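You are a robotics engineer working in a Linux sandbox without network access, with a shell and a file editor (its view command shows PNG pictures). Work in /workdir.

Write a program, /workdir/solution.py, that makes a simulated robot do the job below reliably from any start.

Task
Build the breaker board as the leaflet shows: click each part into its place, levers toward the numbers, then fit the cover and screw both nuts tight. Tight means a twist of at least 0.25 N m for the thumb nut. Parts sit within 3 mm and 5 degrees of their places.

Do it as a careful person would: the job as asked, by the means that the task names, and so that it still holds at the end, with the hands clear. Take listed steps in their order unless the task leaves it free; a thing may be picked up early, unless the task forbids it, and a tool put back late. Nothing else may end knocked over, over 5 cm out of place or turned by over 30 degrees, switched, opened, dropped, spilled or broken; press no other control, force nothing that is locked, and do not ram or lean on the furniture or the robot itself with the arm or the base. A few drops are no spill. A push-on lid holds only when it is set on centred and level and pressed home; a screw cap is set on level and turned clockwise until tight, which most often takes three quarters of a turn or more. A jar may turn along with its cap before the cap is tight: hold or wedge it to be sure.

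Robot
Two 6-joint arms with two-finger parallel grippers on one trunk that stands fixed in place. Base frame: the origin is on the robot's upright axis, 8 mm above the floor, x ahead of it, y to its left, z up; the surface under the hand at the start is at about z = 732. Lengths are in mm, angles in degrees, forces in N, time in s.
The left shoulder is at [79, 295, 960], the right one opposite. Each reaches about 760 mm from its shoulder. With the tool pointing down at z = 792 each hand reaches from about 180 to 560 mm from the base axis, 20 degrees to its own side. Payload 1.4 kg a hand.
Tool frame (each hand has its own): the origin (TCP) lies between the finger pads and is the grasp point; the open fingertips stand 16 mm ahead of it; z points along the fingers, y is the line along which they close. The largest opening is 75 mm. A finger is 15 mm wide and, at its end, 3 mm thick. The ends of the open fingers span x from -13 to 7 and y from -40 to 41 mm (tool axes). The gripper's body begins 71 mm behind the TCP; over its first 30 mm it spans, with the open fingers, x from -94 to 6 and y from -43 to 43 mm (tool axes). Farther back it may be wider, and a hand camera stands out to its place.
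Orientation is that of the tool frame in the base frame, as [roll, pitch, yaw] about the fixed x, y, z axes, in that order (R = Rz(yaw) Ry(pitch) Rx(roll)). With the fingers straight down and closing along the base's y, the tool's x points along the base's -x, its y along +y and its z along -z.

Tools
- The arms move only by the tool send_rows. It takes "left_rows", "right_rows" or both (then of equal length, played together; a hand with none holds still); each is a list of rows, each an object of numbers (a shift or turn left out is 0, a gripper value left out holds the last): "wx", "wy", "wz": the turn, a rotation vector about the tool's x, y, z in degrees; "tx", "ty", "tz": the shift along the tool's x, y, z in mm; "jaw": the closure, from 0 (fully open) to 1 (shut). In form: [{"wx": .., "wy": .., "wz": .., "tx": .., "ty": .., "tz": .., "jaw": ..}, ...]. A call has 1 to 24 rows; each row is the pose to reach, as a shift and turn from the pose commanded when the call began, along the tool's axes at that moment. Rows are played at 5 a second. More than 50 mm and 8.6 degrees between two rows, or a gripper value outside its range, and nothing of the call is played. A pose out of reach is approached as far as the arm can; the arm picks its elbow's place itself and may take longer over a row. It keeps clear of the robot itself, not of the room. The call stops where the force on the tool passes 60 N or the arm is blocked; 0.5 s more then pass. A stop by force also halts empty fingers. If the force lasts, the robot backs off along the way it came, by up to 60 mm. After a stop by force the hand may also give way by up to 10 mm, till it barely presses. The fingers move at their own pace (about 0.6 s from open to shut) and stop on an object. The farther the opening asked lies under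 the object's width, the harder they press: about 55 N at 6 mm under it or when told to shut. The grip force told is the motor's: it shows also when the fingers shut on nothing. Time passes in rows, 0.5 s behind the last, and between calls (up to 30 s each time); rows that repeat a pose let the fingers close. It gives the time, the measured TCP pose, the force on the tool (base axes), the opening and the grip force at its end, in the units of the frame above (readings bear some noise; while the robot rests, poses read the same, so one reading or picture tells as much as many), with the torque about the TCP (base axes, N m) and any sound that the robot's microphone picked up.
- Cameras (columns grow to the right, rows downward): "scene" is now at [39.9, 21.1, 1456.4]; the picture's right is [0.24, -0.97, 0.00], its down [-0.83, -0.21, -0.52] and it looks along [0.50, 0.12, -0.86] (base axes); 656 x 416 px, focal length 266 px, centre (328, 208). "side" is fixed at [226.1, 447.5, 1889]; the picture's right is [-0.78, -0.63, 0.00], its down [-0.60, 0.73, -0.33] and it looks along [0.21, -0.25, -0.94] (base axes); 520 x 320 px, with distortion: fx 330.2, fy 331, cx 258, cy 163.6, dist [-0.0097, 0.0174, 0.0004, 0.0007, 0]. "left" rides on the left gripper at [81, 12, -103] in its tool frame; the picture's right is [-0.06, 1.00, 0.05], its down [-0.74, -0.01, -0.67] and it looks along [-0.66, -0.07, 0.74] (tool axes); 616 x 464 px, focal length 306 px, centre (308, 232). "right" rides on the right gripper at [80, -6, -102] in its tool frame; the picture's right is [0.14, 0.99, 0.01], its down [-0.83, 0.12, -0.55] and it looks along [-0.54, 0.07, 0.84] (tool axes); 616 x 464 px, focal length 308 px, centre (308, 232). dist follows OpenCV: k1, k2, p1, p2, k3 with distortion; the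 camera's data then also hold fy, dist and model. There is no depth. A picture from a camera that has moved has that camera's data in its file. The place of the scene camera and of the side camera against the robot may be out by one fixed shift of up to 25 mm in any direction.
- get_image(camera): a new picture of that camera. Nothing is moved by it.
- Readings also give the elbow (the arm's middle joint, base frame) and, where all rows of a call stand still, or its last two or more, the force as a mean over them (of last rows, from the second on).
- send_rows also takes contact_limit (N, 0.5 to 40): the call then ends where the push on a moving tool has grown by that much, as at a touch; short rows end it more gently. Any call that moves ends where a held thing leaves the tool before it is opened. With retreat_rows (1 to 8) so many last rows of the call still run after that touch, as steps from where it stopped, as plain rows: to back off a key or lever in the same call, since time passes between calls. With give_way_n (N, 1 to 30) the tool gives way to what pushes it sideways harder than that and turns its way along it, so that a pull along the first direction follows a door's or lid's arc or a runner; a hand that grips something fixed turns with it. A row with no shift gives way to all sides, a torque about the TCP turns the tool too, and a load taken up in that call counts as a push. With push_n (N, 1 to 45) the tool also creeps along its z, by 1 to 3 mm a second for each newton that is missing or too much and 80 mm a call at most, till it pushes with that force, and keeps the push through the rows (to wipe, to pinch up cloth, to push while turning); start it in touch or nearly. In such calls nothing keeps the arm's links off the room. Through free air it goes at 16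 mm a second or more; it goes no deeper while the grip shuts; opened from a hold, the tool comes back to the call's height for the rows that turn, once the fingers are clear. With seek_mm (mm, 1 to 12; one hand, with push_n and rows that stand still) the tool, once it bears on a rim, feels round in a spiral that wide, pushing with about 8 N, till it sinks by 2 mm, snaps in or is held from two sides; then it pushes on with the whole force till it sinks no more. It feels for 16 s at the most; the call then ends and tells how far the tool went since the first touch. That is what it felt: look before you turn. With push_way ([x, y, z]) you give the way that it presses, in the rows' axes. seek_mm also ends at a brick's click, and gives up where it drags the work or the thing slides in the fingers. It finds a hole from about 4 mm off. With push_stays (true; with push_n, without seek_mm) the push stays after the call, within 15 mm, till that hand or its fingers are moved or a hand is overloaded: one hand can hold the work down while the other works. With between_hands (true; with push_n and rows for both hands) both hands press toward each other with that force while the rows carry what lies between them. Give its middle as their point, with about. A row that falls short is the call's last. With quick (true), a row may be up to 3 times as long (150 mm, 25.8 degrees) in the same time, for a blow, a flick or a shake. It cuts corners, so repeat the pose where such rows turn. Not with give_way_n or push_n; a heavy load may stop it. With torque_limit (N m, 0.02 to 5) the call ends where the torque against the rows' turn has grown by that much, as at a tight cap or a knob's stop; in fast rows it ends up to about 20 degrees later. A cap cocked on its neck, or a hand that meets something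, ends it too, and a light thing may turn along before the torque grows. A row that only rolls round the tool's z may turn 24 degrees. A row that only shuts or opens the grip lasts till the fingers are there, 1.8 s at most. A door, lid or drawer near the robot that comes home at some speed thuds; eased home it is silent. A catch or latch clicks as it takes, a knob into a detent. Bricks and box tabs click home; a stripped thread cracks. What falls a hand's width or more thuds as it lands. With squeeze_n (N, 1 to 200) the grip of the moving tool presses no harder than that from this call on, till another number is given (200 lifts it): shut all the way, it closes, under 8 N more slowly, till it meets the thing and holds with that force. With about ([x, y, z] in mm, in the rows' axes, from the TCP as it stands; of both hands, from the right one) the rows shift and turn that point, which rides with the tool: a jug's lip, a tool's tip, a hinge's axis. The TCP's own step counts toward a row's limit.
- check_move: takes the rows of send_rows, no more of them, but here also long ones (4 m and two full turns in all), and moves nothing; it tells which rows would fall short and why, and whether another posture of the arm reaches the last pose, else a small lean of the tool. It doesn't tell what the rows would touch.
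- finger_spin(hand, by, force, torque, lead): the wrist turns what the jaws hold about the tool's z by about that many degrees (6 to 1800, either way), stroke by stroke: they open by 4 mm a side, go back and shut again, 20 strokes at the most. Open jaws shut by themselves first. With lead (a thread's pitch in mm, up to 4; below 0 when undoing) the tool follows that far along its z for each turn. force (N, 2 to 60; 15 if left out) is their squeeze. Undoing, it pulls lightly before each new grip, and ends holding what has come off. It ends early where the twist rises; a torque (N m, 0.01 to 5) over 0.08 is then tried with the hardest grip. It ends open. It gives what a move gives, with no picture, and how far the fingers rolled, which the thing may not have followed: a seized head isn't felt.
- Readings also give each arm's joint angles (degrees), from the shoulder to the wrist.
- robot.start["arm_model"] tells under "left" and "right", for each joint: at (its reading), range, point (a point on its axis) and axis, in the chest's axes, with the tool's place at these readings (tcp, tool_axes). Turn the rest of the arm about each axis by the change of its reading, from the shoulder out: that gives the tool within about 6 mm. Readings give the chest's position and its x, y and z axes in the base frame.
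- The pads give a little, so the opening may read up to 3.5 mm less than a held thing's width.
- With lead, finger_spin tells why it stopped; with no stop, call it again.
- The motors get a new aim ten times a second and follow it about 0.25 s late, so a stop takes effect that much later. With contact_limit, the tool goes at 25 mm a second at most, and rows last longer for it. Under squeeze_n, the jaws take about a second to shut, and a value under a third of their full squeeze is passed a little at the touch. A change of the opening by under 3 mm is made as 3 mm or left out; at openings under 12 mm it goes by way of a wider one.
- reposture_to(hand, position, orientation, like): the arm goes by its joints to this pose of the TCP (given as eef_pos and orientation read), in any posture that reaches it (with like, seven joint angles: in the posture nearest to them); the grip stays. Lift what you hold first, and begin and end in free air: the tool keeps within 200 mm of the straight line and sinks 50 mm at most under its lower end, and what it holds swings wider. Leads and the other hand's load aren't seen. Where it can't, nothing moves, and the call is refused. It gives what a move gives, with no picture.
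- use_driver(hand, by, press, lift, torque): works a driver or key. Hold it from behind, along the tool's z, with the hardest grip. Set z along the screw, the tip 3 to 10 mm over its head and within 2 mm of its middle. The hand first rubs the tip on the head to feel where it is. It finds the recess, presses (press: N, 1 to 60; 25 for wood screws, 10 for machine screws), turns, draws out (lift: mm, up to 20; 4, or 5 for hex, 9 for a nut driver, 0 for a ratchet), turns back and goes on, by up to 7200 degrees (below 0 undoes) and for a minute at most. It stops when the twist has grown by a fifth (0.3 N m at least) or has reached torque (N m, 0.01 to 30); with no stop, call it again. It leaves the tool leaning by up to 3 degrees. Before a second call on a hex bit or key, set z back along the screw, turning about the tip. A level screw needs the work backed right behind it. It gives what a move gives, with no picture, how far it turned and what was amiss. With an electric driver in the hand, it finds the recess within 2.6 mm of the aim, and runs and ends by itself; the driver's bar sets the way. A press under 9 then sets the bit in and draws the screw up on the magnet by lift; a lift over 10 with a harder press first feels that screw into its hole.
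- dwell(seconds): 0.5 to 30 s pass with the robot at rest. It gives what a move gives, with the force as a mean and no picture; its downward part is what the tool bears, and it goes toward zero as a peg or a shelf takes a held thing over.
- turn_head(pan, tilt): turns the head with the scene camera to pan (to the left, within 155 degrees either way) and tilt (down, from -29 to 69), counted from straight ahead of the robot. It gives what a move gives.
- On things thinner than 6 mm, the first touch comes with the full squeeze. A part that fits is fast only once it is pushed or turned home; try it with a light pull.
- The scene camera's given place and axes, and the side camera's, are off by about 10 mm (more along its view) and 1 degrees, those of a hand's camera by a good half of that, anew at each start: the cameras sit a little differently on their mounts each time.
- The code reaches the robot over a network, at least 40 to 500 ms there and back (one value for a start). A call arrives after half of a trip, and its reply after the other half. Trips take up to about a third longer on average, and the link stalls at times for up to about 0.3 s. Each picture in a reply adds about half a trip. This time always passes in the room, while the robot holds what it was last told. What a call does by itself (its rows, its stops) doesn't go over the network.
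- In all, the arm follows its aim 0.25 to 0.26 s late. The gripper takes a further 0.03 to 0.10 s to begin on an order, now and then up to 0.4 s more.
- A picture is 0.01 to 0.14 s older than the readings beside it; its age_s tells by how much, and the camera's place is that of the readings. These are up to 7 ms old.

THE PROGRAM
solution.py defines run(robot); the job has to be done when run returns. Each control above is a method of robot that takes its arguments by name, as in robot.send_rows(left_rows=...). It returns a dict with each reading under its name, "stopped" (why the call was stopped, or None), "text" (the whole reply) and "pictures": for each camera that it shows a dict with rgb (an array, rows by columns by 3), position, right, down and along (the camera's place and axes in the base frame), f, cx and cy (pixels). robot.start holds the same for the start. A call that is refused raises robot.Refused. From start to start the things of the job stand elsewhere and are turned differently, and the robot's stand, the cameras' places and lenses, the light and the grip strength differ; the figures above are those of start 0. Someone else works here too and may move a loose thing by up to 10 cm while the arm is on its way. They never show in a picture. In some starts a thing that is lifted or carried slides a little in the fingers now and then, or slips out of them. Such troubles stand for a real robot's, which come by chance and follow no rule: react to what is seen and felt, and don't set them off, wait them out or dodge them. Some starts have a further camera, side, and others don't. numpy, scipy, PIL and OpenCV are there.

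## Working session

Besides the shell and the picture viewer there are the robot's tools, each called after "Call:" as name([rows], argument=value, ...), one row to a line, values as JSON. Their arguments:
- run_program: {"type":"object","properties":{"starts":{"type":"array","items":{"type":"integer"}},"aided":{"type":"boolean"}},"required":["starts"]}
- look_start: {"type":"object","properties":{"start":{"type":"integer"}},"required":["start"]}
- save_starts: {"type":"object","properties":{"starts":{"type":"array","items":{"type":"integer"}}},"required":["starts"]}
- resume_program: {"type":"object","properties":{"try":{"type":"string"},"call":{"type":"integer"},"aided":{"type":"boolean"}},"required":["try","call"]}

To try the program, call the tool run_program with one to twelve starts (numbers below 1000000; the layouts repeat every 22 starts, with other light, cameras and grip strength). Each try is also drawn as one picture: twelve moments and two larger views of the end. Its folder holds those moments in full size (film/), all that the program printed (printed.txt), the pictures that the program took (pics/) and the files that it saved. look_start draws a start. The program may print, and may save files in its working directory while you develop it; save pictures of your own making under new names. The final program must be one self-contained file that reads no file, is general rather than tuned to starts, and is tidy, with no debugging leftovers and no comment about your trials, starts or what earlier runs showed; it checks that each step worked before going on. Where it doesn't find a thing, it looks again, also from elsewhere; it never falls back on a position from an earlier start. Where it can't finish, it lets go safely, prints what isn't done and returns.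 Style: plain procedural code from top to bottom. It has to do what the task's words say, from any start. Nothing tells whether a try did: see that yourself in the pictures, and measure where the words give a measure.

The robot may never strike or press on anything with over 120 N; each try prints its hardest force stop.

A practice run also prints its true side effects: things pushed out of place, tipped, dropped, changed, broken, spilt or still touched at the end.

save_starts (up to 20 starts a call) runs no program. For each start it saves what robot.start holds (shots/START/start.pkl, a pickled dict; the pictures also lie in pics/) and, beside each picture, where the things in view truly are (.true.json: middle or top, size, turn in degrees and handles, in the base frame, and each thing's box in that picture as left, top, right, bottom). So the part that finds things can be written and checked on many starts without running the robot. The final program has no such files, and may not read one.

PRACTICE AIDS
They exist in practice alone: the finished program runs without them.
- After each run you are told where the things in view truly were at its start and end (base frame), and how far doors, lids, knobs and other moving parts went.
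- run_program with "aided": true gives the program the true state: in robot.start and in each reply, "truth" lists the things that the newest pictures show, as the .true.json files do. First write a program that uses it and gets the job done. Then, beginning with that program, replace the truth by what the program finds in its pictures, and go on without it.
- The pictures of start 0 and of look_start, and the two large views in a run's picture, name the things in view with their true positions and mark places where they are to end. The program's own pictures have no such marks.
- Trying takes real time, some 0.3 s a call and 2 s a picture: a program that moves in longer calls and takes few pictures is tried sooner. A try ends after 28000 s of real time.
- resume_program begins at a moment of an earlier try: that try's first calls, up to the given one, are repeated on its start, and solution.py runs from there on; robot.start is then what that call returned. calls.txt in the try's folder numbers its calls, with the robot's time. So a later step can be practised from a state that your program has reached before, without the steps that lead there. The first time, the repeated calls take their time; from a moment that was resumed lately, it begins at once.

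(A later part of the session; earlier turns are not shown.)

```bash
cd /workdir && python3 dev/sm.py 033 | grep -E "start68|start72|start67" | fold -w 240; ls -d */033* 033* 2>/dev/null; cat src/75_fitting.py
```

```text
== 033_start67 2193/2484 sura>l8:9@32 SLIP << @46>> maiw>l37:14@240 <<the main switch isn't where it was @244>> nut!l0:8@1134 a. tq T:True 31 nut!r0:9@1258 a. tq T:True 31
== 033_start68 2274/2728 maiw>l0:17@319 SLIP << @337>> blan!l22:4@854 a.... a.... a.... a.... a.... <<the blanking module won't go into its place @986>> blan!l23:5@1003 a.... a.... a.... a.... a.... <<the blanking module won't go into its p
lace @1136>> blan!l22:7@1153 a.... ok nut!l0:6@1272 a. tq T:True 36 nut!l23:13@1405 a. tq T:True 35
== 033_start72 2583/2938 cov!r15:10@948 a. a. a. ok nut!l0:8@1029 a. CUT( left joints allow a turn about the tool's z of: [20.0, -220.0]) << @1152>> tq T:False 1 tq T:True 0 nut!r7:10@1207 a. tq T:True 35
runs/033_start67
runs/033_start68
runs/033_start69
runs/033_start70
runs/033_start71
runs/033_start72
# ---------------------------------------------------------------- fitting parts to the plate

SCATTER = np.array([(0, 0), (-1, 0.3), (1, -0.3), (-2.2, -0.4), (2.2, 0.4), (-0.4, -1.2), (0.4, 1.2), (0, 0),
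                    (-3.4, 0.4), (3.4, -0.4), (-1.8, 1.3), (1.8, -1.3), (-2, -1.8), (2, 1.8)])
PUSHES = (15, 24, 32, 39, 46, 52)
SEAT_DOUBT = np.diag([0.8, 0.6, 0.3, 0.3, 0.3, 0.5]) ** 2


def heights_of(kind):
    """How high over its seat a part meets the rims round it, and under what height it has surely passed them."""
    return np.multiply({'cover': (16, 3.5), 'nut': (13, 9)}.get(kind, (4.5, 2.5) if kind in BARS else (11, 5.5)), S.scale)


def watch_board(view, closely):
    """Makes sure of the board's place by the plate and, looking closely, by the parts on it."""
    marks = [S.plate] + [part for part in fitted_parts() if closely and part.kind != 'nut']
    for along, turning in ((0.3, 0.1), (6, 2)):
        add_doubt(S.plate.place, level_doubt(S.plate, S.plate.place.value, along, turning))
        large = [track(view, mark) for mark in marks if mark.kind in LARGE]
        if any([track(view, mark) for mark in marks if mark.kind not in LARGE] + large) or False not in large:
            return
    S.doubted.append(S.plate)
    raise Setback("the board isn't where it was")


def offset_from(seat, hand):
    """Sees how far the load is off its seat, along the plate's axes."""
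    watch_board(watch_load(hand, needed=True), closely=load_of(hand).kind in ('cover', 'nut'))
    return (inv(pose_of(S.plate)) @ pose_of(load_of(hand)) - seat)[:3, 3]


def set_in(hand, seat):
    """Lowers the load past the rims round its seat. A module leans away from its neighbour, so that it can be
    slid over a divider till its lower edge meets the next one. Further attempts spread along the line of sight."""
    thing = load_of(hand)
    module, (rim, deep) = thing.kind in MODULES, heights_of(thing.kind)
    drop, within = (4.5, 1.0) if module else (7, 0.8)

    def over(x, y, height):
        return pose_of(S.plate) @ pose(seat[:3, 3] + (x, y, height), turn((0, 5 * module, 0)) @ seat[:3, :3]) @ inv(thing.place.value)

    aside = module * min(9, (STUD_X * S.scale - seat[0, 3]) / 4)
    for _ in range(3):
        travel(hand, raised(hand, over(aside, 0, 0)))
        offset_from(seat, hand)
        settle(hand, raised(hand, over(aside, 0, 0)), 3, upward=12, turning=1.5, tries=3)
        glide(hand, over(3 * module, 0, rim + drop + 1), 10)
        if tool_of(hand)[2, 3] < over(0, 0, rim + drop + 16)[2, 3]:
            break
        log('  CAUGHT', offset(seat, thing))  #DEV
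    else:
        raise Setback(f'the {thing.kind} catches on its way down')
    sight_line = rot(2, bearing((inv(pose_of(S.plate)) @ tool_of(hand))[:3, 0]))[:2, :2]
    for scatter in SCATTER[:5 if module else None] @ sight_line.T:
        foot = carry(thing.place.value, np.array([0, RAIL_Y, COVER_TOP]) * (thing.kind == 'cover'))
        arc = adjoint(inv(pose(foot, (inv(tool_of(hand)) @ pose_of(S.plate))[:3, :3]))) @ jacobian(hand, S.arms[hand].q)[:, 1]
        x, y = scatter + module * (arc[:2] / arc[2] * (-1.6, 1.5) - (0.5, 0))
        for _ in range(4):
            offset_from(seat, hand)
            if settle(hand, over(x, y, rim), within, foot, 2.2, 0.35 if thing.kind == 'cover' else 0.6, drop, 4) == 0:
                break
        log('  ABOVE', scatter, offset(seat, thing), arc[:2] / arc[2])  #DEV
        bear_down(hand, tool_of(hand)[2, 3] - over(0, 0, rim - 7)[2, 3], foot)
        for force in (2.5, 4, 4, 0) if module else (0,):
            press(hand, over(*scatter * (not module), deep - 4), (0, 0, -4), foot)
            miss = offset_from(seat, hand)
            log('  DOWN', thing.kind, hand, force, offset(seat, thing))  #DEV
            if miss[2] < deep and size(miss[:2]) < 6 or S.snapped:
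                return foot
            way = -pose_of(S.plate)[:3, :3] @ (np.sign(miss) * np.eye(3)[int(miss[2] < rim - 2 or abs(miss[1]) > 1.8)])
            if force:
                press(hand, pose(2 * way - (0, 0, 2)) @ tool_of(hand), force * way - (0, 0, 2), foot)
        glide(hand, shift(0, 0, rim + 8 - miss[2]) @ tool_of(hand), 6)
        glide(hand, over(3 * module, 0, rim + drop + 1), 10)
    raise Setback(f"the {thing.kind} won't go into its place")


def push(hand, forces, foot):
    """Pushes down harder and harder till a snap is heard, then eases off."""
    q = S.arms[hand].q
    drag, sag = friction(hand, q)
    for force in forces:
        if not S.snapped:
            strains = [straining(hand, q, (0, 0, less - force), foot) for less in (5, 0, 0, 0, 8)]
            play({hand: list(q + sag + np.eye(6)[1] * drag + strains)}, rest=0)
            log('  press', force, S.arms[hand].force, S.snapped)  #DEV
    play({hand: swing(inverse(hand, S.arms[hand].aim), q + sag)})


def missing_parts(view):
    watch_board(view, closely=False)
    shown = ('cover', 'nut') if part_at('cover', 0) else KIT
    fits = [(part, match_thing(view, part)) for part in fitted_parts() if part.kind in shown]
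    log('  BOARD', ['%s %.2f/%d' % (p.kind[:3], f.match, f.count) for p, f in fits if f and f.count > 15])  #DEV
    return [part for part, fit in fits if fit and fit.count > 25 and fit.match < 0.3]


def check_board(hand):
    """Makes sure that the parts in sight have stayed in their places."""
    for part in missing_parts(look(hand, landmarks=0)):
        log('MISSING?', part.kind)  #DEV
        if part in missing_parts(view_of(hand, middle_of(part)[:2], 300)):
            S.doubted.append(part)
            raise Setback(f"the {part.kind} isn't in its place")


def click_in(hand, seat):
    """Sets the load in and presses it home; the cover only has to lie on the plate. A part that wasn't heard
    to click has to stand a light pull, and is pressed once more."""
    thing, S.snapped = load_of(hand), False
    foot = set_in(hand, seat)
    press(hand, pose_of(S.plate) @ seat @ inv(thing.place.value), (0, 0, -5), foot)
    push(hand, (12,) if thing.kind == 'cover' else PUSHES, foot)
    home, thing.fast = tool_of(hand), S.snapped or thing.kind == 'cover'
    if thing.kind == 'cover' and offset_from(seat, hand)[2] > 2.5:
        raise Setback("the cover doesn't lie on the plate")
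    if not thing.fast:
        glide(hand, shift(0, 0, 10) @ home, 4)
        if offset_from(seat, hand)[2] > 5:
            raise Setback(f"the {thing.kind} didn't click")
        glide(hand, home, 4)
    log('  SEATED', thing.kind, hand, offset(seat, thing), S.snapped, inv(thing.place.value)[:3, 2:].T.ravel())  #DEV
    assign(thing, S.plate, seat, SEAT_DOUBT)
    let_go(hand, grips_of(thing).widths[thing.grip])
    glide(hand, raised(hand, tool_of(hand)))
    check_board(hand)
    return thing.fast


def press_home(part):
    """Presses a part that lies in its place with the shut fingertips, till it clicks or shows that it can't sink."""
    T, tip, S.snapped = pose_of(part), np.array([7.0, 0, 16]), False
    top = carry(T, np.multiply((0, 0, BAR_TOP) if part.kind in BARS else (0, 3, NOSE_TOP), S.scale))
    tools = [tool_down(top, bearing(T[:3, 0]) + flip, tilt) @ pose(-tip) for flip in (0, 180) for tilt in (12, 20, 28)]
    hand, tool = min(product(HANDS, tools), key=lambda option: posture_cost(*option))
    set_tips_on(hand, part, inv(T) @ tool, tip)
    push(hand, PUSHES, tip)
    part.fast = True
    log('  HOME', part.kind, hand, S.snapped, carry(inv(pose_of(part)) @ tool_of(hand), tip))  #DEV
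    withdraw(hand, part, 75)
    return True


def thread_on(hand, seat):
    """Slips a nut over its stud, down to where the thread begins."""
    nut, S.snapped = load_of(hand), False
    set_in(hand, seat)
    assign(nut, S.plate, shift(0, 0, THREAD) @ seat, np.diag([0.5, 0.5, 2, 0.5, 0.5, 1]) ** 2)
    let_go(hand, S.arms[hand].gap - 10)
    glide(hand, raised(hand, tool_of(hand)))
    check_board(hand)
    return False


def round_nut(nut, angle):
    """The tool round a nut on its stud, turned by an angle from where the fingers have most room."""
    place = nut.place.value[:3, 3] + (0, 0, NUT_TOP * S.scale + 8.5)
    return pose_of(S.plate) @ tool_down(place, 180 * (place[0] > 0) + angle) @ shift(6, 0, 0)


def stroke(hand, nut, angle, shut, **options):
    """Opens or shuts the jaws, then turns the tool round the nut to an angle; gives the twist that it feels."""
    start = bearing((inv(round_nut(nut, 0)) @ tool_of(hand))[0, :3])
    path = [joints_for(hand, round_nut(nut, step)) for step in np.linspace(start, angle, 2 + int(abs(angle - start) / 15))[1:]]
    aims = [inverse(hand, S.arms[hand].aim)] + lead(hand, path)
    return play({hand: aims}, {hand: 0 if shut else NUT_WIDTH * S.scale + 9}, 1, quick=True, **options)[hand + '_torque'][2]


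def tighten(nut):
    """Runs a nut down by some strokes and tries its hold; tells whether it is tight."""
    checkpoint('tighten')  #DEV
    angles = np.arange(-35, 36, 5)
    costs = {hand: np.minimum(posture_cost(hand, round_nut(nut, angles)), 20) for hand in HANDS}
    hand = min(HANDS, key=lambda hand: costs[hand].sum())
    angles = angles[costs[hand] <= max(np.sort(costs[hand])[4], 19)]
    travel(hand, shift(0, 0, 22) @ round_nut(nut, angles.mean()), NUT_WIDTH * S.scale + 16)
    watch_board(look(hand, landmarks=0), closely=True)
    settle(hand, round_nut(nut, angles.mean()), 2, upward=4, turning=3, drop=16, tries=4)
    bear_down(hand, tool_of(hand)[2, 3] - round_nut(nut, 0)[2, 3], (0, 0, 8))
    idle = [0.1]
    for count in range(8 + int(360 * nut.place.value[2, 3] - 360 * (PLATE_TOP + COVER_TOP) * S.scale) // int(PITCH * np.ptp(angles))):
        stroke(hand, nut, angles[-1], False)
        if count % 8 == 0:
            watch_board(look(hand, landmarks=0), closely=True)
        settle(hand, round_nut(nut, angles[-1]), 3.5, upward=2.5, turning=6, tries=2)
        log('  stroke', count, twist(inv(round_nut(nut, angles[-1])) @ tool_of(hand))[:3], idle[-1])  #DEV
        try:
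            idle.append(stroke(hand, nut, angles[0], True, squeeze_n=30, torque_limit=0.2))
        except Setback:
            break
        if idle[-1] > np.median(idle) + 0.2 or S.arms[hand].gap < NUT_WIDTH * S.scale - 4:
            break
        nut.place.value[2, 3] = max(nut.place.value[2, 3] - PITCH * np.ptp(angles) / 360, (PLATE_TOP + COVER_TOP) * S.scale)
    stroke(hand, nut, angles.mean() + 12, False)
    nut.fast = any(stroke(hand, nut, angle, True, squeeze_n=200) > np.median(idle) + 0.4 for angle in angles.mean() + np.arange(8, -17, -4))
    log('  TIGHT', nut.fast, count, S.reply[hand + '_torque'], np.median(idle), S.arms[hand].gap)  #DEV
    let_go(hand, NUT_WIDTH * S.scale - 10)
    glide(hand, raised(hand, tool_of(hand)))
    check_board(hand)
    return nut.fast
```

```bash
cd /workdir && cat src/70_handling.py src/78_survey.py src/50_motion.py
```

```text
# ---------------------------------------------------------------- carrying things

def load_of(hand):
    return next((thing for thing in S.things if thing.parent == hand), None)


def raised(hand, T, height=CARRY_HEIGHT):
    """The tool pose T, lifted till the gripper and its load are this high over the table."""
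    middles, radii = gripper_balls(hand, 60.0)
    lowest, load = (carry(T, middles)[:, 2] - radii).min(), load_of(hand)
    if load:
        lowest = min(lowest, outline(load, T @ load.place.value)[:, 2].min())
    return shift(0, 0, max(0, table_z() + height - lowest)) @ T


def go(hand, T, gap=None):
    """Goes up, over all things and down to the tool pose T."""
    start, end = raised(hand, tool_of(hand)), raised(hand, T)
    across = [raised(hand, true_tool(hand, q)) for q in swing(joints_for(hand, start), joints_for(hand, end))]
    path = line(hand, tool_of(hand), start, 22) + [joints_for(hand, step) for step in across] + line(hand, end, T, 18)
    play({hand: lead(hand, path)}, None if gap is None else {hand: gap})


def park(hand):
    frames = links(hand, S.arms[hand].q)
    if min(frames[k][1, 3] * SIDE[hand] for k in (3, 6)) < 310:
        go(hand, tool_down((290, 380 * SIDE[hand], table_z() + 230), 20 * SIDE[hand]))


def travel(hand, T, gap=None):
    park(OTHER[hand])
    go(hand, T, gap)


def sight(hand, thing, needed=True):
    """Makes sure that a loose thing is still where it was."""
    view = look(hand, [thing], 1)
    if not view.found and (needed or well_in_sight(view, thing)):
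        S.doubted.append(thing)
        raise Setback(f"the {thing.kind} isn't where it was")
    return view


def check_facing(view, thing):
    """Makes sure from close up which way round a module is."""
    worths = []
    for _ in range(2 * (thing.kind in MODULES)):
        fit = match_thing(view, thing)
        worths.append(fit.match + paint_score(view, thing, fit.T)[0] if fit else 0)
        thing.place.value = thing.place.value @ rot(2, 180)
    if worths and worths[1] > worths[0] + 0.15:
        leave(thing, pose_of(thing) @ rot(2, 180), 2, 2)
        raise Setback(f'the {thing.kind} is the other way round')


def reach_round(hand, thing, grip):
    """Lowers the open fingers on both sides of a thing."""
    grips = grips_of(thing)

    def over(height):
        return shift(0, 0, height) @ pose_of(thing) @ grips.tools[grip]

    alike = np.abs((grips.tools - grips.tools[grip]) * [1, 1, 1, 0.03]).max((1, 2)) < 0.2
    thing.tried = thing.tried + 3 * np.outer(np.array(HANDS) == hand, alike)
    go(hand, raised(hand, over(0)), opening_for(grips.widths[grip]))
    sight(hand, thing, needed=False)
    hover = outline(thing)[:, 2].max() - over(0)[2, 3] + 28
    glide(hand, over(hover))
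    check_facing(sight(hand, thing), thing)
    settle(hand, over(hover), 3, upward=6, turning=2.5, tries=3)
    glide(hand, over(8), 8)
    look(hand, [thing], 0)
    settle(hand, over(0), 1.5, upward=3, turning=1.5, drop=7, tries=4)
    bear_down(hand, tool_of(hand)[2, 3] - over(0)[2, 3], (0, 0, 8))
    relax(hand)
    log('  round', thing.kind, twist(inv(over(0)) @ tool_of(hand)))  #DEV


def pinch(hand, thing, grip):
    width = grips_of(thing).widths[grip]
    log('  pinch', thing.kind, width, set_jaws(hand, 0))  #DEV
    if not -5 < set_jaws(hand, 0) - width < 2.5:
        S.doubted.append(thing)
        raise Setback(f"the fingers didn't get the {thing.kind}")


def take(hand, thing, grip):
    """Shuts the fingers, which draws the thing square between them."""
    pinch(hand, thing, grip)
    tool = grips_of(thing).tools[grip]
    miss = twist(inv(tool_of(hand)) @ pose_of(thing) @ tool) * [1, 0, 1, 0, 1, 0]
    assign(thing, hand, nudge(miss) @ inv(tool), spread(tool, [1.5, 0.7, 1.5, 1.5, 2, 1.5]))
    thing.grip, thing.fast = grip, False


def watch_load(hand, needed=False):
    """Sees how the load sits in the fingers now; it may have slid."""
    load = load_of(hand)
    tool = inv(load.place.value)
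    if S.arms[hand].gap < grips_of(load).widths[load.grip] - 6:
        raise Setback(f'the {load.kind} slipped')
    view = look(hand, landmarks=0)
    for doubts in ([0.2, 0.1, 0.2, 0.2, 0.4, 0.2], [4, 0.5, 4, 1, 8, 1]):
        add_doubt(load.place, spread(tool, doubts))
        if track(view, load):
            return view
    if needed:
        raise Setback(f"the {load.kind} can't be made out in the fingers")
    return view


def pick(hand, thing, grip):
    park(OTHER[hand])
    reach_round(hand, thing, grip)
    thing.origin = pose_of(thing)
    take(hand, thing, grip)
    glide(hand, raised(hand, tool_of(hand)), 18)
    watch_load(hand)
    log('  held', twist(thing.place.value @ grips_of(thing).tools[grip]))  #DEV


def laid(thing, T):
    """The pose on the table in which a thing comes to rest from the pose T."""
    rest = rest_of(thing, T)
    A = T @ inv(rest)
    return shift(*carry(T, thing.shape.middle * S.scale)[:2], 0) @ rot(2, bearing(A[:2, 0] + [A[1, 1], -A[0, 1]])) @ rest


def leave(thing, T, along, turning):
    T = laid(thing, T)
    assign(thing, 'table', T, level_doubt(thing, T, along, turning))


def let_go(hand, width):
    relax(hand)
    set_jaws(hand, opening_for(width))


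def withdraw(hand, thing, gap=None):
    """Lifts the hand off a thing and sees how it was left."""
    glide(hand, shift(0, 0, 45) @ tool_of(hand))
    found = gap is None and look(hand, [thing], 1).found
    glide(hand, raised(hand, tool_of(hand)), 25, gap)
    if not found:
        sight(hand, thing)


def put_down(hand, spot):
    thing = load_of(hand)

    def over(height):
        return shift(0, 0, table_z() + height) @ laid(thing, spot) @ inv(thing.place.value)

    travel(hand, raised(hand, over(0)))
    watch_load(hand)
    glide(hand, over(12))
    look(hand, [thing], 1)
    middle = carry(thing.place.value, thing.shape.middle * S.scale)
    settle(hand, over(0), 4, middle, upward=5, turning=3, drop=10, tries=2)
    bear_down(hand, outline(thing)[:, 2].min() - table_z() + 3, middle)
    let_go(hand, S.arms[hand].gap)
    leave(thing, pose_of(thing), 3, 3)
    withdraw(hand, thing)


def draw(thing, grips, end):
    """Draws a large thing over the table with one hand or both."""
    for hand in HANDS:
        park(hand)
    for hand, grip in grips.items():
        reach_round(hand, thing, grip)
    for hand, grip in grips.items():
        pinch(hand, thing, grip)
    stops = [pose_of(thing)] + slide_path(thing, pose_of(thing), end)
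    holds = {hand: inv(stops[0]) @ tool_of(hand) for hand in grips}
    path = [shift(0, 0, 2) @ between(A, B, part) for A, B in zip(stops, stops[1:]) for part in (0.5, 1)]
    try:
        play({hand: lead(hand, [joints_for(hand, T @ hold) for T in path]) for hand, hold in holds.items()})
    finally:
        poses = [tool_of(hand) @ inv(hold) for hand, hold in holds.items()]
        leave(thing, between(poses[0], poses[-1], 0.5), 5, 3)
    for hand, grip in grips.items():
        let_go(hand, grips_of(thing).widths[grip])
    for hand in grips:
        glide(hand, raised(hand, tool_of(hand), CARRY_HEIGHT + 20))
    for hand in grips:
        sight(hand, thing)


def set_tips_on(hand, thing, hold, tip):
    """Sets the shut fingertips on a thing, with the tool at this pose in the thing's frame."""
    def over(height):
        return shift(0, 0, height) @ pose_of(thing) @ hold

    travel(hand, raised(hand, over(0)), 75)
    sight(hand, thing, needed=False)
    glide(hand, over(55))
    sight(hand, thing)
    glide(hand, over(14), 8, 0)
    look(hand, [thing], 0)
    settle(hand, over(0), 2, tip, upward=5, turning=4, drop=12, tries=4)
    bear_down(hand, tool_of(hand)[2, 3] - over(0)[2, 3] + 8, tip)
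    press(hand, tool_of(hand), (0, 0, -4), tip)


def rake(hand, thing, hold, tip, way):
    """Draws a thing along with the shut fingertips."""
    set_tips_on(hand, thing, hold, tip)
    leave(thing, pose(way) @ pose_of(thing), 10, 12)
    press(hand, pose(way) @ tool_of(hand), 2 * unit(way) - (0, 0, 5), tip)
    withdraw(hand, thing, 75)


def pass_over(giver, seats):
    """Hands a bar to the other hand, which takes it by its flanks."""
    thing, taker = load_of(giver), OTHER[giver]
    grips, held = grips_of(thing), inv(thing.place.value)
    cost, grip, meeting = plan_passing(thing, seats)
    log('  meeting', cost, grip)  #DEV
    if np.isinf(cost):
        raise Setback(f"the hands can't meet at the {thing.kind}")

    def before(distance):
        return pose_of(thing) @ grips.tools[grip] @ shift(0, 0, -distance)

    travel(giver, shift(0, 90 * SIDE[giver], 0) @ meeting @ held @ shift(0, 0, -30))
    go(taker, shift(0, 50 * SIDE[taker], 0) @ meeting @ grips.tools[grip] @ shift(0, 0, -60), opening_for(grips.widths[grip]))
    glide(giver, meeting @ held)
    settle(giver, meeting @ held, 8, upward=8, turning=3, tries=1)
    relax(giver)
    watch_load(giver)
    for distance, within in ((60, 8), (30, 2), (0, 1.5)):
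        glide(taker, before(distance), 10)
        track(look(taker, landmarks=0), thing, 0.25)
        if distance < 60:
            settle(taker, before(distance), within, upward=within, turning=1.5, tries=4)
    relax(taker)
    take(taker, thing, grip)
    let_go(giver, S.arms[giver].gap)
    glide(giver, tool_of(giver) @ shift(0, 0, -50), 10)
    glide(giver, shift(0, 60 * SIDE[giver], 0) @ tool_of(giver), 30)
    park(giver)
    watch_load(taker)
    log('  held', twist(thing.place.value @ grips.tools[grip]))  #DEV
# ---------------------------------------------------------------- keeping track of the table

KIT = ('plate', 'main switch', 'earth leakage unit', 'surge arrester', 'geyser breaker', 'plug breaker', 'plug breaker',
       'stove breaker', 'neutral bar', 'earth bar', 'cover', 'light breaker', 'light breaker', 'blanking module', 'nut', 'nut')
ROUNDS = ((0, ((300, 100, 380), (560, 100, 490), (640, 60, 380), (440, 280, 380),
               (740, 330, 380), (640, 400, 510), (580, 570, 380), (280, 470, 380))),
          (-30, ((220, 120, 350), (450, 0, 350), (700, 130, 350), (540, 330, 350),
                 (700, 560, 350), (420, 620, 350), (300, 340, 350), (160, 520, 350))))


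def view_of(hand, place, distance=370.0, aside=0.0):
    """Takes a picture that looks down on a place of the table, past the hand's fingers; from farther off where it must."""
    mount = S.arms[hand].mount.value
    turns, tilts, extras = (grid.ravel() for grid in np.meshgrid(np.arange(-60, 61, 15), np.arange(-25, 41, 5), np.arange(-90, 181, 30)))
    tools = rot(2, bearing(place - SHOULDER[hand][:2]) + turns) @ rot(1, 180 - tilts)
    rays = tools[:, :3, :3] @ mount[:3, :3] @ unit(np.array([0, -0.3, 1]))
    tools[:, :3, 3] = np.r_[place, table_z()] - rays * (distance + extras[:, None]) - tools[:, :3, :3] @ mount[:3, 3]
    costs = posture_cost(hand, tools) + np.abs(tilts) / 8 + np.abs(turns - aside) / 15 + np.abs(extras) / 30
    costs[(tools[:, 2, 3] < table_z() + CARRY_HEIGHT + 20) | (tools[:, 0, 3] > 580)] = np.inf
    if np.isfinite(costs.min()):
        travel(hand, tools[costs.argmin()], 75)
    return take_view(hand)


def lost_things():
    return [thing for thing in S.things if thing.parent is None]


def board_shape():
    """The plate and all that is fitted to it as one shape."""
    solids = list(S.plate.shape.solids)
    for part in fitted_parts():
        place = np.r_[np.repeat(part.place.value[:3, 3] / S.scale, 2), 0]
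        solids += [(paint, *(numbers + place)) for paint, *numbers in part.shape.solids]
    return make_shape(solids, 5.0)


def find_seated(views, thing):
    """Tells whether a lost part lies in a place of its kind on the plate; one that rests on the rims counts as loose."""
    for view, (kind, x) in product(views, STEPS):
        if kind == thing.kind and S.plate.parent and not part_at(kind, x):
            revisit(view)
            assign(thing, S.plate, seats_of(kind, x)[0], 4 * SEAT_DOUBT + np.diag([0, 0, 9, 0, 0, 0]))
            fit = match_thing(view, thing)
            if convincing(fit) and fit.count > 30 and fit.match + 0.5 * paint_score(view, thing, fit.T)[0] > 1:
                learn_fit(seen_from(view, thing), fit, 0.4)
                thing.fast = thing.fast or kind == 'cover'
                if thing.place.value[2, 3] > seats_of(kind, x)[0][2, 3] + heights_of(kind)[1] and not thing.fast:
                    assign(thing, 'table', inv(pose_of('table')) @ pose_of(thing), 4 * SEAT_DOUBT)
                return True
            thing.parent = None
    return False


def search(views, least=1.0, leaning=False):
    postures, bare = {hand: arm.q for hand, arm in S.arms.items()}, S.plate.shape
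    for view in S.first_views:
        view.fits[:] = [(thing, fit) for thing, fit in view.fits if thing not in lost_things()]
    for thing in lost_things():
        if thing is S.plate:
            S.shapes['plate'] = S.plate.shape = board_shape()
        found = S.ground is not None and find_seated(views, thing) or discover(views, thing, least, leaning)
        S.shapes['plate'] = S.plate.shape = bare
        if found and S.ground is None:
            solve_afresh(S.first_views)
        for view in views:
            view.maps.clear()
    for hand, q in postures.items():
        note_travel(S.arms[hand], q)


def survey(aside, places):
    """Pictures of the whole table, each hand taking its own side, a little differently each time."""
    views = []
    for hand in HANDS:
        for x, y, distance in places + S.random.uniform(-15, 15, np.shape(places)):
            views.append(view_of(hand, np.array([x, y * SIDE[hand]]), distance, aside * SIDE[hand]))
            learn_mount(views[-1])
            review(views[-1])
    if S.ground is None:
        S.first_views += [Record(hand=view.hand, q=view.q, fits=view.fits) for view in views]
    return views


def review(view):
    """Follows the things in a picture, and gives up the places of small loose ones that plainly aren't there."""
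    for thing, T in sorted(things_in_sight(view), key=lambda item: size(item[1][:3, 3]) + 400 * (item[0].kind == 'nut')):
        if size(T[:3, 3]) < 520 and not track(view, thing) and thing.parent == 'table' and thing.kind not in LARGE:
            if well_in_sight(view, thing) and getattr(match_thing(view, thing), 'match', 1) < 0.4:
                thing.parent = None
    view.maps.clear()


def find_all(near=()):
    """Looks for the things whose places aren't known: near these places first, then all over the table."""
    views = []
    for place in near:
        for distance, aside in ((370, 0), (320, 45), (320, -45)):
            if lost_things():
                views.append(view_of(HANDS[int(place[1] < 0)], place[:2], distance, aside))
                review(views[-1])
                search(views[-1:], 1.12)
    search(views, 1.12, leaning=True)
    search(views)
    for aside, places in ROUNDS:
        if lost_things():
            views += survey(aside, places)
            search(views, 1.1)
    for least, leaning in ((1.0, False), (1.0, True), (0.9, False)):
        search(views, least, leaning)
    log('FOUND', [t.kind for t in lost_things()])  #DEV
    if lost_things():
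        raise Setback("can't find the " + ', the '.join(thing.kind for thing in lost_things()))
    return True


def free_hands():
    """Takes the empty hands off everything, then sets down what a hand still holds."""
    for hand, arm in S.arms.items():
        thing = load_of(hand)
        if thing and arm.gap < 4:
            leave(thing, pose_of(thing), 50, 90)
            S.doubted.append(thing)
        if not load_of(hand):
            let_go(hand, arm.gap)
            if load_of(OTHER[hand]) and size(tool_of('left')[:3, 3] - tool_of('right')[:3, 3]) < 120:
                glide(hand, tool_of(hand) @ shift(0, 0, -50), 10)
        glide(hand, raised(hand, tool_of(hand)))
        realign(hand)
    for hand in HANDS:
        if load_of(hand):
            put_down(hand, spot_for(hand, load_of(hand)))


def recover():
    free_hands()
    near = [middle_of(thing) for thing in S.doubted if thing in known_things()]
    while S.doubted:
        S.doubted.pop().parent = None
    find_all(near)
# ---------------------------------------------------------------- moving

STIFFNESS = np.radians([78.0, 78.0, 78.0, 10.5, 10.5, 10.5])
BACKLASH = np.array([0.11, 0, 0, 0.1, 0.17, 0.08])
SAG_MOST = np.array([0.4, 1.5, 1.5, 3.0, 3.0, 1.0])
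AIM_LOW, AIM_HIGH = np.array([-120, -80, -68, -87, -87, -117]), np.array([120, 115, 84, 87, 87, 117])


class Setback(Exception):
    """A step didn't go as planned."""


def read_pose(reply, hand):
    return pose(reply[hand + '_eef_pos'], Rotation.from_euler('xyz', reply[hand + '_orientation'], degrees=True).as_matrix())


def listen(reply):
    S.snapped = S.snapped or 'snap' in reply.get('text', '').partition('heard')[2]
    if 'heard' in reply.get('text', '') and 'clock' not in reply: log('HEARD in picture')  #DEV
    return reply


def note_reply(reply):
    for hand, arm in S.arms.items():
        q = inverse(hand, read_pose(reply, hand))
        note_travel(arm, np.clip(arm.q, q - BACKLASH, q + BACKLASH))
        arm.gap, arm.force = reply[hand + '_finger_gap'], np.array(reply[hand + '_wrist_force'])
    S.reply = reply
    return listen(reply)


def friction(hand, q):
    """How far each joint trails its aim: the part that follows its motion, and the steady part."""
    load = weight_torques(hand, q)
    return (np.array([0.4, 1.25 + 0.13 * (max(load[1], 3) - 9), 0.9, 1.25, 1.3, 0.9]),
            np.array([0, -0.27, -0.2, 0, 0, 0]) + S.arms[hand].sag)


def straining(hand, q, force, point=(0, 0, 0)):
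    """How far the joints' aims must lie ahead for the tool to bear on a point of its frame with a force."""
    force = forward(hand, q)[:3, :3].T @ force
    slopes = adjoint(inv(pose(point))) @ jacobian(hand, q)
    return np.degrees(slopes[:3].T @ force) / 1000 / STIFFNESS


def realign(hand):
    """Makes the arm's aim known again after a move was cut short."""
    S.arms[hand].aim = read_pose(S.reply, hand)
    with suppress(S.robot.Refused):
        note_reply(S.robot.reposture_to(hand=hand, position=S.reply[hand + '_eef_pos'],
                                        orientation=S.reply[hand + '_orientation'], like=S.reply[hand + '_joint angles']))


def play(aims, gaps=None, rest=2, **options):
    """Plays rows of joint aims for one hand or both, then some rows of rest; long steps are divided."""
    poses = {hand: [S.arms[hand].aim] for hand in aims}
    for i in range(max(len(rows) for rows in aims.values()) + rest):
        steps = {hand: (poses[hand][-1], forward(hand, rows[min(i, len(rows) - 1)].clip(AIM_LOW, AIM_HIGH)))
                 for hand, rows in aims.items()}
        changes = [twist(inv(A) @ B) for A, B in steps.values()]
        longest = max(max(size(change[:3]) / 49, size(change[3:]) / 8.4) for change in changes)
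        parts = 1 + int(longest / (3 if options.get('quick') else 1))
        for hand, (A, B) in steps.items():
            poses[hand] += [between(A, B, (k + 1) / parts) for k in range(parts)]
    for first in range(1, len(poses[hand]), 24):
        rows = {}
        for hand in aims:
            back, jaw = inv(S.arms[hand].aim), {'jaw': float(1 - gaps[hand] / 75)} if gaps else {}
            rows[hand + '_rows'] = [dict(zip(('tx', 'ty', 'tz', 'wx', 'wy', 'wz'), twist(back @ T).round(6).tolist()), **jaw)
                                    for T in poses[hand][first:first + 24]]
        reply = note_reply(S.robot.send_rows(**rows, **options))
        if reply['stopped'] or 'out of reach' in reply['text']:
            log('CUT', brief(reply))  #DEV
            for hand in HANDS:
                realign(hand)
            raise Setback('a move was cut short')
        for hand in aims:
            S.arms[hand].aim = poses[hand][first:first + 24][-1]
    return reply


def lead(hand, path):
    """Aims that run ahead of a path of joint angles by what friction holds back."""
    path = np.array([S.arms[hand].q, *path])
    aims = []
    for i in range(1, len(path)):
        drag, sag = friction(hand, path[i])
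        way = path[min(i + 1, len(path) - 1)] - path[max(0, min(i - 1, len(path) - 3))]
        aims.append(path[i] + sag + drag * np.clip(way / 0.08, -1, 1))
    return aims


def line(hand, start, end, step):
    change = twist(inv(start) @ end)
    count = 1 + int(max(size(change[:3]) / step, size(change[3:]) / min(7, step / 3)))
    return [joints_for(hand, between(start, end, (i + 1) / count)) for i in range(count)]


def swing(start, end):
    count = 1 + int(np.abs(end - start).max() / 6)
    return list(np.linspace(start, end, count + 1)[1:])


def glide(hand, T, step=15.0, gap=None):
    play({hand: lead(hand, line(hand, tool_of(hand), T, step))}, None if gap is None else {hand: gap})


def relax(hand):
    """Sets the aim where the arm rests, so that it strains against nothing."""
    arm = S.arms[hand]
    start, end = inverse(hand, arm.aim), arm.q + friction(hand, arm.q)[1]
    play({hand: swing(start, end)})


def settle(hand, T, within=1.0, point=(0, 0, 8), upward=2.0, turning=1.0, drop=0.0, tries=6):
    """Brings a point of the tool to its place in the pose T, moving as few joints as will do. With a drop
    it stops that much higher, where the shoulder alone will bring it down. Gives the number of moves."""
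    arm = S.arms[hand]
    level = adjoint(inv(pose(point, T[:3, :3].T)))
    if drop:
        arc = level @ jacobian(hand, arm.q)[:, 1]
        level[:2] -= np.outer(arc[:2] / arc[2], level[2])
    level /= np.array([within, within, upward, 1.3, 1.3, turning])[:, None]
    choices = np.array(list(np.ndindex((2,) * 6))[1:], bool)
    for attempt in range(tries):
        miss = level @ twist(inv(tool_of(hand)) @ T) + [0, 0, drop / upward, 0, 0, 0]
        log('  settle', np.round(miss, 1), arm.sag)  #DEV
        if max(size(miss[:2]), *np.abs(miss[2:])) < 1:
            return attempt
        slopes, steps = level @ jacobian(hand, arm.q), np.zeros(choices.shape)
        for step, moving in zip(steps, choices):
            step[moving] = np.linalg.lstsq(slopes[:, moving], miss, rcond=None)[0]
        scatter = (size(slopes.T) * size(inv(jacobian(hand, arm.q)) * [1.2, 1.2, 1.2, 0.1, 0.1, 0.1])) ** 2
        step = steps[np.argmin(size(steps @ slopes.T - miss) ** 2 + 0.1 * choices @ scatter)]
        goal = arm.q + step
        drag, sag = friction(hand, goal)
        play({hand: [goal + sag + np.sign(step) * (drag - 0.05)]})
        log('  stepped', step, goal - arm.q)  #DEV
        arm.sag = np.clip(arm.sag + np.where(step != 0, 0.3 * np.clip(goal - arm.q, -1.5, 1.5), 0), -SAG_MOST, SAG_MOST)
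    return tries


def bear_down(hand, depth, point, aside=None):
    """Lowers the tool by the shoulder alone, while the wrist may draw it aside."""
    arm = S.arms[hand]
    slopes = adjoint(inv(pose(point, tool_of(hand)[:3, :3].T))) @ jacobian(hand, arm.q)
    drag, sag = friction(hand, arm.q)
    down = np.eye(6)[1] * (drag[1] - depth / slopes[2, 1])
    if aside is None:
        aims = np.linspace(np.eye(6)[1] * drag[1], down, 2 + int(depth / 4))[1:]
    else:
        step = np.r_[0, 0, 0, np.linalg.solve(slopes[[0, 1, 5], 3:], aside)]
        step += drag * np.clip(2.5 * step / np.abs(step).max(), -1, 1)
        aims = np.linspace(down + 0.3 * step, down + step, 8)
    play({hand: list(arm.q + sag + aims)})


def press(hand, T, force, point):
    """Moves toward the tool pose T while a point of the tool's frame bears on something with a force."""
    path = line(hand, tool_of(hand), T, 6)
    play({hand: [aim + straining(hand, q, force, point) for aim, q in zip(lead(hand, path), path)]})


def set_jaws(hand, gap, squeeze=200):
    note_reply(S.robot.send_rows(**{hand + '_rows': [{'jaw': float(1 - gap / 75)}]}, squeeze_n=squeeze))
    return S.arms[hand].gap
```

```bash
cd /workdir; grep -n -E "PLAN|ABOVE|DOWN|SEATED|SETBACK|held|pinch" runs/033_start68/printed.txt | awk '/blank/{f=1} f' | cut -c1-170 | head -90
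```

```text
(no output)
```

```bash
cd /workdir && ls runs/033_start68 | head; cat dev/sm.py | head -30; cat dev/hooks.py | head -90
```

```text
calls.pkl
calls.txt
cp1003.pkl
cp1153.pkl
cp116.pkl
cp1207.pkl
cp1227.pkl
cp1272.pkl
cp1308.pkl
cp139.pkl
import sys,glob,re
# compact story of a run: only what's unusual unless a 2nd arg is given
for d in sorted(glob.glob('/workdir/runs/%s*'%sys.argv[1])):
    out=[];t=''
    L=open(d+'/log.txt').read().split('\n')
    for l in L:
        m=re.match(r'\[(\d+) (\d+)/(\d+)\]\s+(\S+)(.*)',l)
        if not m:
            if re.match(r'[\w.]+(Error|Exception|error)',l): out.append(l[:150])
            continue
        n,k,r=m[1],m[4],m[5].strip();t=m[2]+'/'+m[3]
        if k=='PLAN': out.append('|%s@%s'%(r.split(' q[')[0].replace(' ',''),n))
        elif k=='ABOVE': out.append('a')
        elif k=='DOWN': out[-1]+='.'
        elif k=='SETBACK': out.append('<<%s @%s>>'%(r.replace('a move was cut short',''),n))
        elif k=='CUT': out.append('SLIP' if 'left the tool' in r else 'CUT(%s)'%r.split('|',1)[-1][:90] if 'torque' not in r and 'twist' not in r else 'tq')
        elif k=='TIGHT': out.append('T:'+' '.join(r.split()[:2]))
        elif k=='SEATED': out.append('ok' if 'True' in r or 'cover' in r else 'NOSNAP')
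        elif k=='HOME': out.append('HOME:'+str('True' in r))
        elif k=='CAUGHT': out.append('CAUGHT')
        elif k=='HEARD': out.append('HEARD')
        elif k=='MISSING?': out.append('MISSING?'+r)
    s=' '.join(out).split('|')
    if len(sys.argv)<3: s=[x for x in s if not re.fullmatch(r'\w+>\S+ |\w+!\S+ a\.{1,3} ok ',x)]
    print('==',d[14:],t,''.join(s))
import pickle, time, traceback
np.set_printoptions(precision=2, suppress=True, linewidth=200)
KIND={'breaker board back plate':'plate','breaker board cover':'cover','thumb nut':'nut'}
D=Record(t0=time.time(),f=None,calls=[],pics=0,n=0,most=3)
def kind_of(name): return KIND.get(name,name.replace(' circuit',''))
def log(*a):
    if D.f is None: D.f=open('log.txt','w')
    print('[%d %.0f/%.0f]'%(D.n,getattr(S,'reply',{}).get('clock',0),time.time()-D.t0),*a,file=D.f,flush=True)
def truth_pose(t):
    k=kind_of(t['name']);sh=S.shapes[k]
    T=rot(2,t['yaw'])@(np.eye(4) if t['tilt']<45 else rot(0,90) if 'bar' in k else rot(2,180)@rot(1,-90))
    T[:3,3]=t['centre']-T[:3,:3]@sh.middle*S.scale;T[2,3]-=carry(T,sh.box*S.scale)[:,2].min();return T
def note_fit(view,thing,fit,found):
    if fit is None: log('    fit',D.pics,thing.kind,None);return
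    log('    fit',D.pics,thing.kind,'OK' if found else 'no','m%.2f n%d s%.1f'%(fit.match,fit.count,fit.strain),np.round(twist(inv(seen_from(view,thing)[0])@fit.T),1))
    with open('fits.pkl','ab') as f: pickle.dump((D.pics,thing.kind,found,fit.edges.pixel.astype('f4'),fit.weight.astype('f2')),f)
class Spy:
    def __init__(s,r): s.r=r;s.start=r.start;s.Refused=r.Refused
    def __getattr__(s,name):
        def call(**k):
            r=getattr(s.r,name)(**k);D.n+=1
            if name=='get_image':
                D.pics+=1;D.truth=r.get('truth');p=r['pictures'][k['camera']]
                rec=dict(pic=D.pics,data={a:b for a,b in p.items() if a!='rgb'},truth=D.truth)
                cv2.imwrite('p%04d.jpg'%D.pics,p['rgb'][...,::-1],[cv2.IMWRITE_JPEG_QUALITY,97,cv2.IMWRITE_JPEG_SAMPLING_FACTOR,cv2.IMWRITE_JPEG_SAMPLING_FACTOR_444])
                with open('p%04d.pkl'%D.pics,'wb') as f: pickle.dump((k['camera'],rec,{a:b for a,b in vars(S).items() if a not in('robot','shapes','reply','grips','first_views','turns','ground','lane','pairs','drag')}),f)
            else:
                with open('calls.pkl','ab') as f: pickle.dump(dict(n=D.n,name=name,args=k,reply={a:b for a,b in r.items() if a not in('pictures','truth')},aim={h:S.arms[h].aim for h in HANDS}),f)
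            return r
        return call
def from_truth():
    for t in S.robot.start['truth']:
        thing=[x for x in lost_things() if x.kind==kind_of(t['name'])][0];T=truth_pose(t);assign(thing,'table',T,level_doubt(thing,T,1.5,1.5,.3))
def the(kind,i=0): return [t for t in S.things if t.kind==kind][i]
def brief(r):
    import re
    return ' | '.join(l for l in r['text'].split('\n') if l.strip() and not re.match(r'(clock|left_|right_|chest|head|truth)',l))[:700]


def goto(h,T,gap=None):
    return play({h:lead(h,swing(S.arms[h].q,joints_for(h,T)))},None if gap is None else {h:gap})
def st(h,tag):
    a=S.arms[h];T=tool_of(h);log(tag,'tip',np.round(carry(T,np.array([0,0,16.]))-[0,0,table_z()],1),'lag',np.round(inverse(h,a.aim)-a.q,2),'F',a.force,S.reply[h+'_torque'],'gap',a.gap,S.reply['stopped'])
def calib():
    for h in HANDS:
        s=SIDE[h]
        for p,yaw,tilt,gap in(([330,330*s,980],10*s,0,75),([330,200*s,960],-35*s,0,50),([430,250*s,900],-25*s,10,75)):
            goto(h,tool_down(p,yaw,tilt),gap);v=take_view(h);f=learn_mount(v);log('mount',f.match,twist(S.arms[h].mount.value));look(h,(),4)
        log(h,S.arms[h].bend.value,S.scale,table_z())
        goto(h,tool_down([300,350*s,950],0,0))
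def checkpoint(*a):
    log('CHECKPOINT',*a);pickle.dump((D.n,D.pics,{k:v for k,v in vars(S).items() if k not in('robot','reply','first_views')}),open('cp%d.pkl'%D.n,'wb'))
def resume(robot,fn):
    D.n,D.pics,st=pickle.load(open(fn,'rb'));vars(S).update(st);S.robot=Spy(robot);S.shapes=make_shapes();S.grips={};S.pairs=None
    for t in S.things: t.shape=S.shapes[t.kind];t.tried=0.;t.fast=getattr(t,'fast',t.kind!='nut')
def note_guess(view,thing,f):
    if f.worth>.5: log('    guess',D.pics,thing.kind,'w%.2f m%.2f p%.2f sh%.2f n%d'%(f.worth,f.match,f.paint,f.shown,f.count))
def against_truth(truth):
    if not truth: return
    bad=[];es=[]
    for t in truth:
        k=kind_of(t['name']);T=shift(0,0,table_z())@truth_pose(t);c=[x for x in known_things() if x.kind==k]
        if not c: bad.append(k+' lost');continue
        m=min(c,key=lambda x:size(middle_of(x)-t['centre']));d=size(middle_of(m)[:2]-t['centre'][:2]);es.append(d)
        a=0 if k=='nut' else min(size(twist(inv(T@rot(2,z))@pose_of(m))[3:]) for z in((0,180) if k in(*BARS,'blanking module') else (0,)))
        if d>30 or a>6: bad.append('%s %.0fmm %.0fdeg'%(k,d,a))
    p=[t for t in truth if 'plate' in t['name']][0]
    log('TRUTH err %.1f max %.1f scale %.3f/%.3f z %.1f/%.0f'%(np.median(es),max(es),S.scale,p['size'][0]/300,table_z(),p['foot_top_z'][0]),bad,[S.arms[h].bend.value[:3].round(1) for h in HANDS])
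def describe(p):
    t=p.thing;n=t.kind[:3]+t.kind[6:7]
    if np.isinf(p.cost): return n+':INF'
    T=pose_of(t)@(p.hold if p.grip is None else grips_of(t).tools[p.grip])
    return '%s%s%s%d:%.0f'%(n,'~' if p.grip is None else '>' if p.spot is not None else '!',p.hand[0],round(np.degrees(np.arccos(np.clip(-T[2,2],-1,1)))),p.cost)+(' q%s at%s to%s'%(inverse(p.hand,T).astype(int),middle_of(t)[:2].astype(int),p.way.round() if p.grip is None else p.spot is not None and p.spot[:2,3].astype(int)) if D.long else '')
D.long=True
def offset(seat,thing):
    T=inv(pose_of(S.plate))@pose_of(thing);return np.r_[(T-seat)[:3,3],seat[:3,:3]@twist(inv(seat)@T)[3:]]
```

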